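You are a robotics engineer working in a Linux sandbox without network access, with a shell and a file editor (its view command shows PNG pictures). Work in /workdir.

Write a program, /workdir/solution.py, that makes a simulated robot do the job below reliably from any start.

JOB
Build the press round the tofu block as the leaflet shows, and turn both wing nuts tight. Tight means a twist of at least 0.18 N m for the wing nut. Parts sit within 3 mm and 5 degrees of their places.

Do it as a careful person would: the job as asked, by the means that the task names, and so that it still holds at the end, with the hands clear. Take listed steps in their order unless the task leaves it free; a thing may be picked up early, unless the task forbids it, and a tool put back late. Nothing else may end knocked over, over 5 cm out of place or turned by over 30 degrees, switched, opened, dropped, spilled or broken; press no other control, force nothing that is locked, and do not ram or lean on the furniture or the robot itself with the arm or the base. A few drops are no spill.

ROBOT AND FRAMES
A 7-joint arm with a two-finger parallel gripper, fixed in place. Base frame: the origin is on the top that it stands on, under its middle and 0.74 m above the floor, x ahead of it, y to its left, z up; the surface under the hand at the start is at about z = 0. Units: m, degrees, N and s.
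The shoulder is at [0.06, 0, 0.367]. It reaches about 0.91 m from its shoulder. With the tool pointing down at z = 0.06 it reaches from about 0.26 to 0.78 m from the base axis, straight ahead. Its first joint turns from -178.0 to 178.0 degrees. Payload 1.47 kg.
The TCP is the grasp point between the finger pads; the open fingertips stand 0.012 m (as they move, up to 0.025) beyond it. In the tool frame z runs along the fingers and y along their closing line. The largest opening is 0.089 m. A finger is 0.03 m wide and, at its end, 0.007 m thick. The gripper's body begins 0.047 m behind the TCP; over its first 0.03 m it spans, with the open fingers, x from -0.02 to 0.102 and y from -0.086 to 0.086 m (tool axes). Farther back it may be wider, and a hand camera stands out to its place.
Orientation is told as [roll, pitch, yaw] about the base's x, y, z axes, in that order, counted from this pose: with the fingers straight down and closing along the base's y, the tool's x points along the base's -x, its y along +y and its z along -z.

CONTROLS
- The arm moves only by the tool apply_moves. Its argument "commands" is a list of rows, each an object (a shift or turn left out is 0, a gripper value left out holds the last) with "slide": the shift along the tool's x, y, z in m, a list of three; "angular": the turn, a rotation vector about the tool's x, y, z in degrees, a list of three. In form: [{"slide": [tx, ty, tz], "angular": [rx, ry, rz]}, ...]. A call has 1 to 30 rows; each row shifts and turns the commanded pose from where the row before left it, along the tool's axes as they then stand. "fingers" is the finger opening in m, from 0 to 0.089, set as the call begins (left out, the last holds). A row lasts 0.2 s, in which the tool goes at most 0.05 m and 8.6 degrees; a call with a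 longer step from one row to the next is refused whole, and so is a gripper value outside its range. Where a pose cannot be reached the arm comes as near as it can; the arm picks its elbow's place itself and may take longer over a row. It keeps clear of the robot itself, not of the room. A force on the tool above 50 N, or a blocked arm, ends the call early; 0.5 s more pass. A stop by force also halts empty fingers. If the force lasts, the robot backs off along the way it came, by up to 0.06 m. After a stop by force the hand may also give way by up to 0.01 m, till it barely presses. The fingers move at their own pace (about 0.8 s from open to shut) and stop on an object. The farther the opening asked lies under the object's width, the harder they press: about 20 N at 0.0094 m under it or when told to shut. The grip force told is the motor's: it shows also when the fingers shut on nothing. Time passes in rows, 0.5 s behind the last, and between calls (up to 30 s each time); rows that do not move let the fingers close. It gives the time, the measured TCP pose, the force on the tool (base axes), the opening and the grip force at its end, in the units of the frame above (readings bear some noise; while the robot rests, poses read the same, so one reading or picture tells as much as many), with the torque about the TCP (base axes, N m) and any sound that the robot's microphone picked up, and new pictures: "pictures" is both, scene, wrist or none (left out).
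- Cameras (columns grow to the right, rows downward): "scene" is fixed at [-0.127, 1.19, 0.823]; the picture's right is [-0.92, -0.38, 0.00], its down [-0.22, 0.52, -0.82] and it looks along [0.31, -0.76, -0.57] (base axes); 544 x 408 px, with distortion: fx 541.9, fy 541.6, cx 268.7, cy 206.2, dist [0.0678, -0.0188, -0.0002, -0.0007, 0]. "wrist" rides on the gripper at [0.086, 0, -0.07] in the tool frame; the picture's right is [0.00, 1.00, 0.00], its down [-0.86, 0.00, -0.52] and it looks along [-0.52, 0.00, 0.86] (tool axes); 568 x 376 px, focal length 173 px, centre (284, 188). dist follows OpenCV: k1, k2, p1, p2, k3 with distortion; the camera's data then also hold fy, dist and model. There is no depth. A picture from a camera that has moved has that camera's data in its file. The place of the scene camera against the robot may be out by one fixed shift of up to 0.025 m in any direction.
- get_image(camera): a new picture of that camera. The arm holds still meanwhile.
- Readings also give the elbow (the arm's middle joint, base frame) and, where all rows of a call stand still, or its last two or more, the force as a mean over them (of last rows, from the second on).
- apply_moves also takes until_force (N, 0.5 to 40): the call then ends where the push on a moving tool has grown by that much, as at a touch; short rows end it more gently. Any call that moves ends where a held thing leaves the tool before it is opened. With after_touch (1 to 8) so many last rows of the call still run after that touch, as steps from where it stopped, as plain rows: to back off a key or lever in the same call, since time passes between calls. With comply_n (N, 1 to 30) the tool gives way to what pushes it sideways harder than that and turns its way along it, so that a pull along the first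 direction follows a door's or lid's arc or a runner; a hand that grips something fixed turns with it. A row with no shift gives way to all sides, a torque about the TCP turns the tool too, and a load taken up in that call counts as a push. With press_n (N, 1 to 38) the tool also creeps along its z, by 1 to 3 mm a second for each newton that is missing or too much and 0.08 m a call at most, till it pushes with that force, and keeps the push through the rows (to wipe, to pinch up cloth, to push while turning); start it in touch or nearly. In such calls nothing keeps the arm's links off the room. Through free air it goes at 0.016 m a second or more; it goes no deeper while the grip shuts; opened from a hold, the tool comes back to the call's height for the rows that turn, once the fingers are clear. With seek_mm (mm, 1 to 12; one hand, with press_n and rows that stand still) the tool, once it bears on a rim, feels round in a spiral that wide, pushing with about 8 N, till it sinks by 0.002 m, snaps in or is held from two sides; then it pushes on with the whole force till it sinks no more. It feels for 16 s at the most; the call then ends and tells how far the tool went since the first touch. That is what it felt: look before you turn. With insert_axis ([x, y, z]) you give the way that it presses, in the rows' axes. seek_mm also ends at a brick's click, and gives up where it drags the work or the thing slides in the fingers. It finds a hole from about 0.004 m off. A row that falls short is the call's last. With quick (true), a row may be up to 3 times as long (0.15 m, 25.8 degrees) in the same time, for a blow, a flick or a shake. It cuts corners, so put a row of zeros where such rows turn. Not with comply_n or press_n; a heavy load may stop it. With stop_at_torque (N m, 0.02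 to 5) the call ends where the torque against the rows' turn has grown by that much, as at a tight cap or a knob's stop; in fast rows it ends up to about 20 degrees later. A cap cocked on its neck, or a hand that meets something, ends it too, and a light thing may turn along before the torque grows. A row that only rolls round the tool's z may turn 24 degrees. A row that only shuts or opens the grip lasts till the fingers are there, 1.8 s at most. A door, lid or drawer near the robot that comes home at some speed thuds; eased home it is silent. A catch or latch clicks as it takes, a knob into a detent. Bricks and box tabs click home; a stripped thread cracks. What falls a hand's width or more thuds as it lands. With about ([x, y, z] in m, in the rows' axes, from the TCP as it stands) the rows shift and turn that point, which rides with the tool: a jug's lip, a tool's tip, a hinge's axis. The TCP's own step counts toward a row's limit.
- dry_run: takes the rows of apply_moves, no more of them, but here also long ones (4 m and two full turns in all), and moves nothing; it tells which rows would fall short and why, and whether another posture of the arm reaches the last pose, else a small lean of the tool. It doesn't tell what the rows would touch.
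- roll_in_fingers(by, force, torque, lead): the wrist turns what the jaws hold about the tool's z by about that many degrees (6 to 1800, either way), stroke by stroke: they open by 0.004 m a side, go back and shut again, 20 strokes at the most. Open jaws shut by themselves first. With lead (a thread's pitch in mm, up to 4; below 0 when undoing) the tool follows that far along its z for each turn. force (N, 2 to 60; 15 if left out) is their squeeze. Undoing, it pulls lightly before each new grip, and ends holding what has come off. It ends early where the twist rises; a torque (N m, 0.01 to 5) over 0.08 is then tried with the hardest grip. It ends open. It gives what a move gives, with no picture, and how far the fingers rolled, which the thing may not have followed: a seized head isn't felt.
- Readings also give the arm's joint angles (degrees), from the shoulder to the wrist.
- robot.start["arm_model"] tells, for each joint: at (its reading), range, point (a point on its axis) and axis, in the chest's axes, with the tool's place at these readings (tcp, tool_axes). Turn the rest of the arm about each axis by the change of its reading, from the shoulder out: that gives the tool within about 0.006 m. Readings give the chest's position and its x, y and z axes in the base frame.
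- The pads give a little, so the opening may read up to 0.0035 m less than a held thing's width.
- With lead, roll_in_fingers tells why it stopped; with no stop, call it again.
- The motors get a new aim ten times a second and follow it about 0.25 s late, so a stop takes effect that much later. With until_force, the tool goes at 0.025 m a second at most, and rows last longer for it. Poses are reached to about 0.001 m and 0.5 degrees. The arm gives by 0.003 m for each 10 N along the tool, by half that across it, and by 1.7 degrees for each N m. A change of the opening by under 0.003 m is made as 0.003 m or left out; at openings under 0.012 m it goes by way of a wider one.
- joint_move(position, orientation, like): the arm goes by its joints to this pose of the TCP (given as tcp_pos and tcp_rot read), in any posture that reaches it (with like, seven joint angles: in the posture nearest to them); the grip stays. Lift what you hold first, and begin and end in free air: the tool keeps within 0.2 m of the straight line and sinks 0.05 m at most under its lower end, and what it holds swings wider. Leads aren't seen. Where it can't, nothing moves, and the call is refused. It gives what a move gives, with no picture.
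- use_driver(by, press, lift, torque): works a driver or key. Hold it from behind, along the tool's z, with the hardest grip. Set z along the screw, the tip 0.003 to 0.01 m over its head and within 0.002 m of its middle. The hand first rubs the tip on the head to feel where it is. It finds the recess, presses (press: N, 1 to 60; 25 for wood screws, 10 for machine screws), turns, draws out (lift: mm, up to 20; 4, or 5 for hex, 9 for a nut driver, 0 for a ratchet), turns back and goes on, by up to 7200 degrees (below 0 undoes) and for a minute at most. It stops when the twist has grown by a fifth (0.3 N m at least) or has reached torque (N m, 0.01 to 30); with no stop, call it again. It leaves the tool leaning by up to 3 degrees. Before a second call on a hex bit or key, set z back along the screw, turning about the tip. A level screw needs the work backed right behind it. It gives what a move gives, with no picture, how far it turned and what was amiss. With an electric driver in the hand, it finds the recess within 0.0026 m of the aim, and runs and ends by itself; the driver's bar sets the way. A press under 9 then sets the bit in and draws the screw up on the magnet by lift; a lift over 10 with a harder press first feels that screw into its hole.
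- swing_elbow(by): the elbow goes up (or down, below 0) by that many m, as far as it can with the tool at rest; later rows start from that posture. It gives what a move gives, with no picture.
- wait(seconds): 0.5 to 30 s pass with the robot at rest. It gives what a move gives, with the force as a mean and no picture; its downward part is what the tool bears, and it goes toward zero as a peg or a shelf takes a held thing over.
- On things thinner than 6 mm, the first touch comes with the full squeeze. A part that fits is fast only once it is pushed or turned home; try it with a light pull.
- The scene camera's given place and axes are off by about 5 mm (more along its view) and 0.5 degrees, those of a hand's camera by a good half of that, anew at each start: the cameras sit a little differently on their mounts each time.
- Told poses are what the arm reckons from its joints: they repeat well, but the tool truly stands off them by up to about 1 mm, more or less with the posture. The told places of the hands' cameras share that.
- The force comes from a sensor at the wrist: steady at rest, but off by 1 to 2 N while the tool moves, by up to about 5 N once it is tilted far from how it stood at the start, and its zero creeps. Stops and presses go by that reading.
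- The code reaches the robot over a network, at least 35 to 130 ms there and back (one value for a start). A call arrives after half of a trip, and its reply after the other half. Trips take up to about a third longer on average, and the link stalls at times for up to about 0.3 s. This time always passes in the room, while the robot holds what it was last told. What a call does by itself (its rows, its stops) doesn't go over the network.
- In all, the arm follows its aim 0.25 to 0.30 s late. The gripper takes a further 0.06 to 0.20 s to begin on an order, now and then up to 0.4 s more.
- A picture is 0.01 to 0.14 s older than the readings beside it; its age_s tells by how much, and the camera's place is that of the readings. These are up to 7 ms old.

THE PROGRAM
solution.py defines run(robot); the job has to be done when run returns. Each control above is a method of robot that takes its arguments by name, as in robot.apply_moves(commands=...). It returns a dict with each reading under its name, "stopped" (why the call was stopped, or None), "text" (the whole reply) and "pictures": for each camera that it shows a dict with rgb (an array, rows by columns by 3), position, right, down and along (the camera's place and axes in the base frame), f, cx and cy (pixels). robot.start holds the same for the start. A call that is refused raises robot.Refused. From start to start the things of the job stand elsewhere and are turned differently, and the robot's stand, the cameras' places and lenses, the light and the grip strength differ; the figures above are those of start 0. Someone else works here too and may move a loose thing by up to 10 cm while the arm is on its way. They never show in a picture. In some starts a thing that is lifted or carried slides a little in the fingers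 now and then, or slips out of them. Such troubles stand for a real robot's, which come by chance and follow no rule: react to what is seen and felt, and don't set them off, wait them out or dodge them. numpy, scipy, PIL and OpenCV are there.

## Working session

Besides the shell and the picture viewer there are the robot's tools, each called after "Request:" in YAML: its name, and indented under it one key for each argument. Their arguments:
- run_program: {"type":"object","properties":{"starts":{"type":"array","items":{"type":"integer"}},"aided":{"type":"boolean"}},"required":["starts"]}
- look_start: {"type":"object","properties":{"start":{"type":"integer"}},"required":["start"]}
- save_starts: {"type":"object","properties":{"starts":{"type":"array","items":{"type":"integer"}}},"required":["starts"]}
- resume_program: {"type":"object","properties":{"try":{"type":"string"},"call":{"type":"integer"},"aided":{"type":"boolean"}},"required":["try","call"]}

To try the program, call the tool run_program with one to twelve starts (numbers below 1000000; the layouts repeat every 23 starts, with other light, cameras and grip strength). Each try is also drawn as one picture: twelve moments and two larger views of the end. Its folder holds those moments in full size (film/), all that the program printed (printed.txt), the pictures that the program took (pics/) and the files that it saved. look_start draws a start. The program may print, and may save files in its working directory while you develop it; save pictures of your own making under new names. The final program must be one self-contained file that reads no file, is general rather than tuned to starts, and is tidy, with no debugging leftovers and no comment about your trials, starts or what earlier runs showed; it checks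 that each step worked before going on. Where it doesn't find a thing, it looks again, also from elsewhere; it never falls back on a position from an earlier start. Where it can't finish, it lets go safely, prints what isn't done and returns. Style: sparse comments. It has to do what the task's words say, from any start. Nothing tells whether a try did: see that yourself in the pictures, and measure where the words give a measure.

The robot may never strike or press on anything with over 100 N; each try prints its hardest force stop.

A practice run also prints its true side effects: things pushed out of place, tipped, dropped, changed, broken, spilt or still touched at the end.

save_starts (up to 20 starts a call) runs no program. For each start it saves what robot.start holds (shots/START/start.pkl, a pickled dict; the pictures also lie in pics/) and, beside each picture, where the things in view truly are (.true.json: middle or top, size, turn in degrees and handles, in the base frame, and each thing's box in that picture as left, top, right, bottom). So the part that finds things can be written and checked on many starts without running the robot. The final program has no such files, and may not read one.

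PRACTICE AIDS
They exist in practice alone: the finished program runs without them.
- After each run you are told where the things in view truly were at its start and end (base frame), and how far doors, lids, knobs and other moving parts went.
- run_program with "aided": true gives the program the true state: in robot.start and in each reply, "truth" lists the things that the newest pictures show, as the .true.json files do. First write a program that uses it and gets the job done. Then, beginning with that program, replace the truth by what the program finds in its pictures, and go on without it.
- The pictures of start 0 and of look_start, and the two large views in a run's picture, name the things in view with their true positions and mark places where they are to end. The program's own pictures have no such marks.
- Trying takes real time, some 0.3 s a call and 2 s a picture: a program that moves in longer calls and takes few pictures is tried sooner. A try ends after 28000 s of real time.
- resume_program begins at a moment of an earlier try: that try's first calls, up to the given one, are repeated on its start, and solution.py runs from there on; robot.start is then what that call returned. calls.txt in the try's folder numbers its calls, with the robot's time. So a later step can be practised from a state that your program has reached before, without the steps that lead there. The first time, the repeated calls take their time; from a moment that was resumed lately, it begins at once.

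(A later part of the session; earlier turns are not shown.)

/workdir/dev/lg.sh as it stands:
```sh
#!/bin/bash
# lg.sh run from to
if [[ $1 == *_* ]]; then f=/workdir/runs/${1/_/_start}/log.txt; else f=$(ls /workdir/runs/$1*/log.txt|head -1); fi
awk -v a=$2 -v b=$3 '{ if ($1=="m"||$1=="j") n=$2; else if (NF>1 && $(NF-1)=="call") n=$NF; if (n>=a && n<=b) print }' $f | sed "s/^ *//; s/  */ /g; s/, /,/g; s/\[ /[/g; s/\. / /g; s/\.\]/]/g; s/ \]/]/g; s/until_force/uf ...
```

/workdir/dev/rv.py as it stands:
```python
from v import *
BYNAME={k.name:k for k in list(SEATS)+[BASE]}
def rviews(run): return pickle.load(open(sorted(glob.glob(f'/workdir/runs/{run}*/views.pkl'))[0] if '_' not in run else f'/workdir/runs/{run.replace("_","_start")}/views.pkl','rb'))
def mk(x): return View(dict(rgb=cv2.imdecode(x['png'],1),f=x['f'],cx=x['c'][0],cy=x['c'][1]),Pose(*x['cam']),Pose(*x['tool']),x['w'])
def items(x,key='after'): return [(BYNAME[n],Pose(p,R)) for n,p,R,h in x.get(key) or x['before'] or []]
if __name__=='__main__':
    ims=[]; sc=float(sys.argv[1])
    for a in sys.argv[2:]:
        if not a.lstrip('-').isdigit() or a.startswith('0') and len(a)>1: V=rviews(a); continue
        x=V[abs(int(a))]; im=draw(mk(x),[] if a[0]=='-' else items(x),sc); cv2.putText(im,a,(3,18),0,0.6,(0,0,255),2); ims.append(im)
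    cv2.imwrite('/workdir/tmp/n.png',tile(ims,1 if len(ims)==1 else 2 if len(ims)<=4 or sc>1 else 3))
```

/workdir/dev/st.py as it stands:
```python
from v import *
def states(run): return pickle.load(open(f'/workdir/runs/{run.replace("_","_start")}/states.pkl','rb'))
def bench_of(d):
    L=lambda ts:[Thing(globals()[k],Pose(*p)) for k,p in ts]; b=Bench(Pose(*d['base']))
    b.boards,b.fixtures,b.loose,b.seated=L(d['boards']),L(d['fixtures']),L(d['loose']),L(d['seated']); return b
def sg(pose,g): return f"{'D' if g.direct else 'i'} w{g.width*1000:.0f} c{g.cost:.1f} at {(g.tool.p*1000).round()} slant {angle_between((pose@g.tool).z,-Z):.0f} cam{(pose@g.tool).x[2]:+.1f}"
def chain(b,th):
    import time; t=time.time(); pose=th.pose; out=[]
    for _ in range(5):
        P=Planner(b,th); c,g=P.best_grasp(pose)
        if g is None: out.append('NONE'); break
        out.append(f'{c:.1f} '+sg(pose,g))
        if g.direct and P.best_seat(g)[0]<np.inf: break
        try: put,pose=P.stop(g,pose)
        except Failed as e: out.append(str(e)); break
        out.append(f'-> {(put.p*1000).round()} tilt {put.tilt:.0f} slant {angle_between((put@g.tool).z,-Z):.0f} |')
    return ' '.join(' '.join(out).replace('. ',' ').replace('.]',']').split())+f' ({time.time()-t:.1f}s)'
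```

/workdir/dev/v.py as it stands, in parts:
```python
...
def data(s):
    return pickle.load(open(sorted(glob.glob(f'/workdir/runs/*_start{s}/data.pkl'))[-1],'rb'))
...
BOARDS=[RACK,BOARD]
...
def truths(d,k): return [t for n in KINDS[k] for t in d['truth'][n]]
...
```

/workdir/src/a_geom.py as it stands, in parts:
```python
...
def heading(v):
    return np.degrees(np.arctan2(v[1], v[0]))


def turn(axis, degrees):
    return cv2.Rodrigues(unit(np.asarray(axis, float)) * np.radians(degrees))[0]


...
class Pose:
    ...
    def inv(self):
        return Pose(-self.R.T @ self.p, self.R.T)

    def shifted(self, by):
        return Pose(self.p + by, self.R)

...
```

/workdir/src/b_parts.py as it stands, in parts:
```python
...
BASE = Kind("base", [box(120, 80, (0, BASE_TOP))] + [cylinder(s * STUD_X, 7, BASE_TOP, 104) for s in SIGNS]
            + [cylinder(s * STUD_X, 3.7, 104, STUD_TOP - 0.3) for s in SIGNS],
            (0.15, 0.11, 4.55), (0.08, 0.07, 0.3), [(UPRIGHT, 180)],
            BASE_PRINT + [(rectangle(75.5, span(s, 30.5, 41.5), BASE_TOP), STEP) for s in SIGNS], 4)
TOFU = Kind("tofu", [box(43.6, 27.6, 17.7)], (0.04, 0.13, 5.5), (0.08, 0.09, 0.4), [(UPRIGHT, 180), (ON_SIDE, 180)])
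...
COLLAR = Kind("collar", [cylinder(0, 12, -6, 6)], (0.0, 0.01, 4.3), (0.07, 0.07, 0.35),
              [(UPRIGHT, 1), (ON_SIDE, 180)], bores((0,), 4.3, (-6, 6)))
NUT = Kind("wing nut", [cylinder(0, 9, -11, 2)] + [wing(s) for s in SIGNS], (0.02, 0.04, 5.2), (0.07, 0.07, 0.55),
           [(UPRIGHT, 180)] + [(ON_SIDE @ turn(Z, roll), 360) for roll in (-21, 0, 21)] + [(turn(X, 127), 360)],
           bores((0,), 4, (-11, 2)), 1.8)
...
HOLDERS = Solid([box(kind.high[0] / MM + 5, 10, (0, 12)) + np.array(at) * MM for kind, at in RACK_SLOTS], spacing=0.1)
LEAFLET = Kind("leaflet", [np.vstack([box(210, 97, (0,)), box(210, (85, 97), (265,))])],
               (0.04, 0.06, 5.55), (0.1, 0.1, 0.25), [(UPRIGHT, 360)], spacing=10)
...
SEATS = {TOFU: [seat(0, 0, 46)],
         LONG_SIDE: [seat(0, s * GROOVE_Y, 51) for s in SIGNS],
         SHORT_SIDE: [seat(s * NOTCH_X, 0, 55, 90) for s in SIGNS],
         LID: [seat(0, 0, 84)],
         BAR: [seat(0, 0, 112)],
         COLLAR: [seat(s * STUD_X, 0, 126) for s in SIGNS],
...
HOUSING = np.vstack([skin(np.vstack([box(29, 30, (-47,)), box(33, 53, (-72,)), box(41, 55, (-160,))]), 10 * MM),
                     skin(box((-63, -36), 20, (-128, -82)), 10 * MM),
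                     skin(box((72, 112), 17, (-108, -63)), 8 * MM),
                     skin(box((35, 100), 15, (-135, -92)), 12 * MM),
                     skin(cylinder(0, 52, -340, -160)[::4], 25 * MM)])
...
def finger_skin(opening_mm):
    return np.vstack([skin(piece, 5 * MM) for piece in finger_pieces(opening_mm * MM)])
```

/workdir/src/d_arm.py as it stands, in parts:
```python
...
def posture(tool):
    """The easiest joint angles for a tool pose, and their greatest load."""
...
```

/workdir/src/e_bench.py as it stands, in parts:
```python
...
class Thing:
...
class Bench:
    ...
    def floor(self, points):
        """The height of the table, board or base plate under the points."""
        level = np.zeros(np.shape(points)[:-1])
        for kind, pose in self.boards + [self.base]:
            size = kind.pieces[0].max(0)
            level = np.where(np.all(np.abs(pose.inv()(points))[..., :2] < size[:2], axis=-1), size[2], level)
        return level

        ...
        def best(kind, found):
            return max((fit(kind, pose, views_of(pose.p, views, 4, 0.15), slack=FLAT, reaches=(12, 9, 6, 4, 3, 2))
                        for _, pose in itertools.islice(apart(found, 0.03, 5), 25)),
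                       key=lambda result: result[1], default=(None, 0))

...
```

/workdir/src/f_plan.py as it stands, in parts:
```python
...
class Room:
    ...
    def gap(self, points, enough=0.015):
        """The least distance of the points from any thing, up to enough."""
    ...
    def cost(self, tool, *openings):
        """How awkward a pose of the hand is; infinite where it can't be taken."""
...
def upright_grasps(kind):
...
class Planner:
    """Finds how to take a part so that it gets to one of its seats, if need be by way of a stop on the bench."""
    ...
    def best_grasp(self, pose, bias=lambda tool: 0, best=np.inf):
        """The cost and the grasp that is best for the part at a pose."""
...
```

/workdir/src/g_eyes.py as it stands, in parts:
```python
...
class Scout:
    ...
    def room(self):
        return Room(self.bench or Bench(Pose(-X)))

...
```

```bash
cd /workdir; dev/lg.sh 030_2 562 581 170 | grep -v 'look_at\|> travel\|^j'; cd dev; python3 rv.py 1.5 030_2 119 123 124
```

```text
m 563 10 [-0.2 -1.3 46.2] {uf: 6} [151.1 -303.6 53.5] [0.1,0.1,23.5] w 50.8 g 0.0 F [0.3,0.0,0.0] T [0.01,0.04,0.01] 
= recognise 0.6566 wing nut [163.7 -301.7 9.2] rpy [94.4 -8 -81.2] TRUE d [0.7 -0.7 0.2] yaw -81.0 tilt 93 v118
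> take wing nut [163.7 -301.7 9.2] rpy [94.4 -8 -81.2]  call 564
m 565 2 [0 -0.5 6] {fingers: 0.0509} [151.9 -304 47.3] [0.2,0.1,24.3] w 50.8 g 0.0 F [-0.1,0.0,-0.1] T [0.01,-0.04,0.01] 
m 566 12 [0 0 22.6] {uf: 4} [151.4 -304.6 31.9] [0.1,0.1,24.3] w 50.8 g 0.0 F [-0.2,-0.4,-0.5] T [0.06,-0.04,0.01] stopped in row 10 F
! take Failed(the fingers met something on their way down to the wing nut)
! attempt Failed(the fingers met something on their way down to the wing nut)
> recover wing nut [163.7 -301.7 9.2] rpy [94.4 -8 -81.2] call 566
m 567 10 [0 0 -175.6] {} [151.9 -303.6 207.9] [0.1,0.0,24.3] w 50.8 g 0.0 F [-0.1,0.0,-0.8] T [0.0,-0.02,0.01] 
m 568 1 [0 0 0] {fingers: 0.089} [152.1 -303.8 207.8] [0.1,0.0,24.3] w 88.8 g 0.0 F [-0.1,0.0,-0.6] T [0.01,-0.03,0.01] 
> look_round [0.1637 -0.3017 0.0092] call 568
wing nut [164.1 -300.5 6] rpy [93.9 0.5 -80.6]
> find wing nut call 572
> attempt wing nut [164.1 -300.5 6] rpy [93.9 0.5 -80.6] call 572
> approach wing nut [164.1 -300.5 6] rpy [93.9 0.5 -80.6]  call 572
m 574 5 [0 0 98.9] {fingers: 0.052} [144.2 -303.9 97.8] [0.2,-0.1,9.4] w 51.5 g 0.1 F [0.2,0.3,-0.1] T [-0.03,0.01,0.01] 
= recognise 0.6806 wing nut [163.7 -301.8 8.6] rpy [92.5 -6.5 -80.9] TRUE d [0.7 -0.8 -0.4] yaw -80.0 tilt 91 v121
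m 576 10 [0.6 -1.1 45.7] {uf: 6} [144 -304.7 52.9] [0.1,-0.1,9.4] w 51.5 g 0.1 F [-0.1,0.1,0.0] T [-0.01,-0.03,0.02] 
= recognise 0.6542 wing nut [163.8 -302.1 8.8] rpy [89.7 -4 -79.4] TRUE d [0.8 -1.1 -0.2] yaw -80.0 tilt 91 v122
> take wing nut [163.8 -302.1 8.8] rpy [89.7 -4 -79.4]  call 577
m 578 2 [-0.1 -0.8 6] {fingers: 0.0521} [144.1 -306.2 46.2] [0.1,-0.1,10.4] w 51.5 g 0.0 F [0.0,-0.2,0.0] T [0.04,-0.02,0.01] 
m 579 9 [0 0 16.9] {uf: 4} [144.4 -306.2 30] [0.1,-0.1,10.4] w 51.5 g 0.0 F [0.1,-0.4,-0.3] T [0.06,-0.01,0.01] 
m 580 1 [0 0 0] {fingers: 0.0281} [144.3 -307.2 32.6] [0.2,0.0,10.7] w 28.1 g 0.3 F [0.0,0.0,2.7] T [0.03,-0.07,0.0] stopped in row 1: the held thing left the tool; the c
m 581 5 [0 0.1 -16] {uf: 15} [144.2 -307 48.4] [0.1,0.0,10.7] w 27.6 g 0.0 F [0.3,0.2,-0.6] T [-0.03,0.03,0.0] 
! inspect_grip Lost("the wing nut isnt in the fingers")
! take Lost("the wing nut isnt in the fingers")
! attempt Lost("the wing nut isnt in the fingers")
```

View /workdir/tmp/n.png

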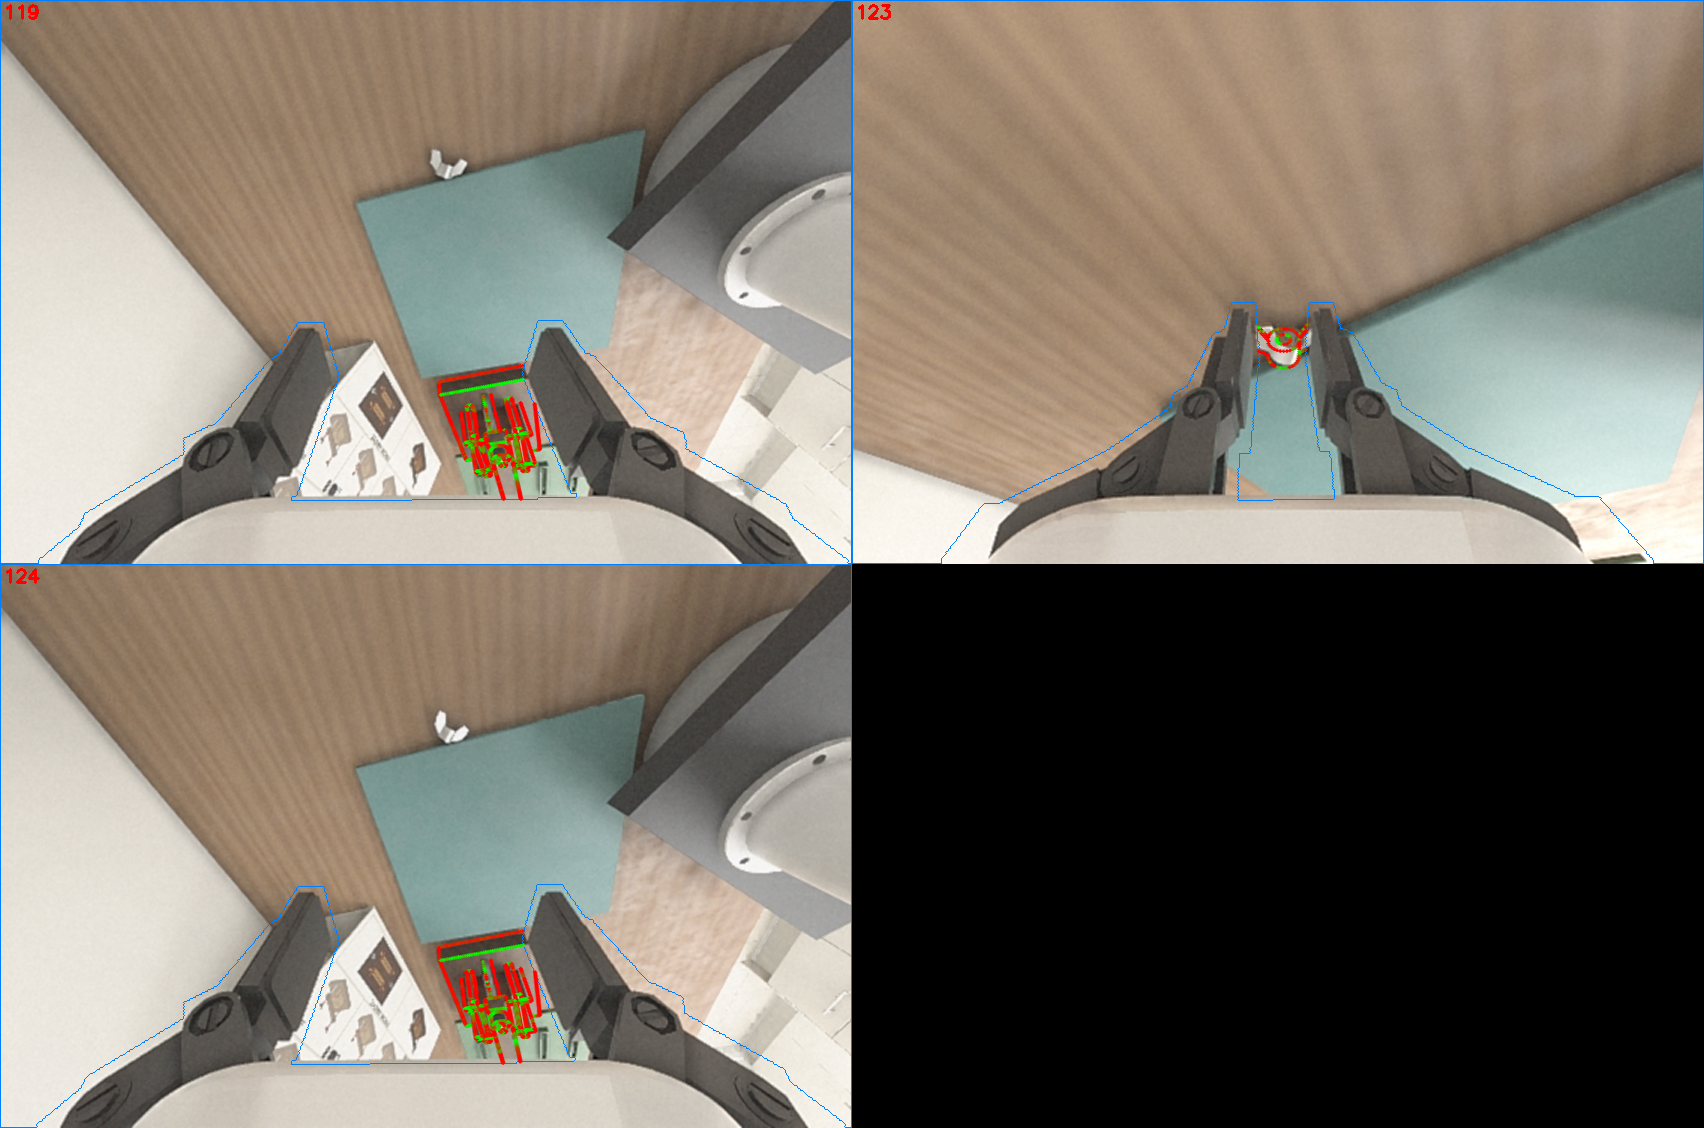

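```bash
cd /workdir/dev; export OMP_NUM_THREADS=1 OPENBLAS_NUM_THREADS=1; cat > t28.py <<'E'
from st import *
def true_bench(s):
    d=data(s); P=lambda t,z=None:Pose([*t['centre'][:2],t['centre'][2] if z is None else z],turn(Z,t['yaw']))
    b=Bench(P(truths(d,BASE)[0],0))
    b.boards=[Thing(k,P(truths(d,k)[0],0)) for k in BOARDS]
    b.fixtures+=[Thing(HOLDERS,b.boards[0].pose),Thing(LEAFLET,P(truths(d,LEAFLET)[0],0))]
    for k in SEATS:
        for t in truths(d,k):
            p=P(t)
            if t['tilt']>5: p=p@Pose(R=turn(X,t['tilt'])@turn(Z,-20 if k is NUT and t['tilt']>45 else 0))
            b.loose.append(Thing(k,p))
    return b
def edge(b,th):
    pts=th.pose(th.kind.surface); o=[]
    for k,p in b.boards+[b.base]:
        l=np.abs(p.inv()(pts))[:,:2]-k.pieces[0].max(0)[:2]; o.append(np.linalg.norm(np.maximum(l,0),axis=1).min())
    return min(o)*1000
if __name__=='__main__':
  for s in range(23):
    b=true_bench(s); out=[]
    for th in b.loose:
        if th.kind is TOFU:
            c,g=Planner(b,th).best_grasp(th.pose); out.append(f'tofu x{th.pose.p[0]*1000:.0f} c{c:.1f} lean {g and np.degrees(np.arcsin(abs(g.tool.y[2]))):.0f}')
        elif th.kind in(NUT,COLLAR):
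            if th.pose.tilt>5 or edge(b,th)>0: out.append(f"{th.kind.name[-3:]} t{th.pose.tilt:.0f}"+(f" e{edge(b,th):.0f}" if b.floor(th.pose.p)==0 else ''))
        elif th.pose.tilt>1: out.append(f'{th.kind.name} t{th.pose.tilt:.0f}')
    print(s,' | '.join(out))
E
python3 t28.py
```

```text
0 tofu x218 c5.0 lean 15 | bar t16 | nut t90 | nut t90
1 tofu x204 c5.4 lean 19 | nut t90 | nut t90
2 tofu x264 c2.1 lean 0 | lar t90 e10 | nut t90 | nut t101 e0
3 tofu x241 c2.2 lean 0 | bar t10 | nut t90 | nut t90 e7
4 tofu x214 c4.8 lean 15 | nut t90 e2 | nut t90 e0
5 tofu x-14 c1.9 lean 0 | nut t0 e8 | nut t89 e0
6 tofu x226 c2.6 lean 0 | nut t90 | nut t90
7 tofu x191 c1.9 lean 0 | nut t90 | nut t90
8 tofu x214 c4.8 lean 15 | lid t9 | nut t90 | nut t90
9 tofu x227 c2.3 lean 0 | nut t90
10 tofu x236 c2.3 lean 0 | lar t0 e18 | nut t90 | nut t90
11 tofu x237 c2.1 lean 0 | nut t90 | nut t90 e1
12 tofu x208 c5.0 lean 15 | nut t90 | nut t88 e0
13 tofu x196 c6.2 lean 22 | nut t90 | nut t90
14 tofu x175 c2.2 lean 0 | nut t90 e0 | nut t90
15 tofu x113 c4.1 lean 0 | nut t90 | nut t90
16 tofu x251 c2.2 lean 0 | nut t90 | nut t125 e8
17 tofu x199 c6.0 lean 22 | lar t0 e38 | nut t90 | nut t88 e0
18 tofu x212 c5.0 lean 15 | nut t90
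19 tofu x273 c2.1 lean 0 | nut t90 | nut t90
20 tofu x201 c5.7 lean 19 | nut t90 e2 | nut t89 e0
21 tofu x237 c4.6 lean 15 | lar t0 e6 | nut t90 | nut t89 e0
22 tofu x274 c2.2 lean 0 | nut t90 | nut t90 e0
```

```bash
cd /workdir/dev; export OMP_NUM_THREADS=1 OPENBLAS_NUM_THREADS=1; cat > t29.py <<'E'
from t28 import *
for s in (0,1,4,8,12,13,17,18,20,21):
    b=true_bench(s); th=[t for t in b.loose if t.kind is TOFU][0]; P=Planner(b,th); out=[]
    for sh in (0,0.008,0.016,0.024):
        pose=th.pose.shifted(sh*X); best={}
        for g in upright_grasps(TOFU):
            lean=round(np.degrees(np.arcsin(abs(g.tool.y[2]))))
            if lean>4: continue
            c=P.room.cost(pose@g.tool,g.width,g.opening); best[lean]=min(best.get(lean,np.inf),c)
        out.append(f"{min(best.values()):.1f}")
    g=[g for g in upright_grasps(TOFU) if abs(g.opening-0.0632)<1e-3][0]; t=th.pose@g.tool; j,st=posture(t)
    print(s,(th.pose.p*1000).round(),round(heading(th.pose.x)),out,'free',round(P.room.gap(th.pose(TOFU.surface),0.08)*1000),'fing',round(P.room.gap(t(finger_skin(63)))*1000,1),'hous',round(P.room.gap(t(HOUSING))*1000,1),j is not None and j.round(),round(st,2))
E
python3 t29.py
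```

```text
0 [218. -55.  28.] -90 ['2.2', '0.8', '0.5', '0.4'] free 40 fing 0.0 hous 15.0 [ -3.  18.   0. 162. 141.  -0. -54.] 0.89
1 [204.   1.  28.] -94 ['inf', 'inf', 'inf', 'inf'] free 28 fing 0.0 hous 3.3 [ 22.  17.  -4. 165. 148.   2. -36.] 0.94
4 [214.  67.  28.] -91 ['inf', '1.1', '0.6', '0.4'] free 16 fing 0.0 hous 15.0 [ 40.  18.   0. 162. 141.  -0. -10.] 0.89
8 [214.  39.  28.] -89 ['inf', '1.4', '0.7', '0.4'] free 24 fing 0.0 hous 15.0 [ 34.  18.  -2. 163. 142.   1. -22.] 0.91
12 [208. 104.  28.] -89 ['inf', 'inf', 'inf', '2.6'] free 24 fing 0.0 hous 15.0 [ 48.  19.   3. 160. 136.  -2.   4.] 0.87
13 [196.  33.  28.] -90 ['inf', 'inf', 'inf', 'inf'] free 25 fing 0.0 hous 0.0 [ 37.  17.  -6. 166. 148.   3. -26.] 0.96
17 [199.  -9.  28.] -90 ['inf', 'inf', 'inf', '2.0'] free 28 fing 0.0 hous 1.0 [ 20.  17.  -6. 166. 148.   3. -44.] 0.96
18 [212.  50.  28.] -92 ['inf', '1.5', '0.7', '0.4'] free 22 fing 0.0 hous 12.6 [ 37.  18.  -2. 163. 143.   1. -16.] 0.91
20 [201.  37.  28.] -89 ['inf', 'inf', '4.8', '1.1'] free 21 fing 0.0 hous 3.1 [ 36.  17.  -4. 165. 147.   2. -26.] 0.94
21 [ 237. -266.   24.] -172 ['0.3', '0.3', '0.2', '0.2'] free 37 fing 15.0 hous 15.0 [-10.  30. -25. 146. 120.   4.  20.] 0.71
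```

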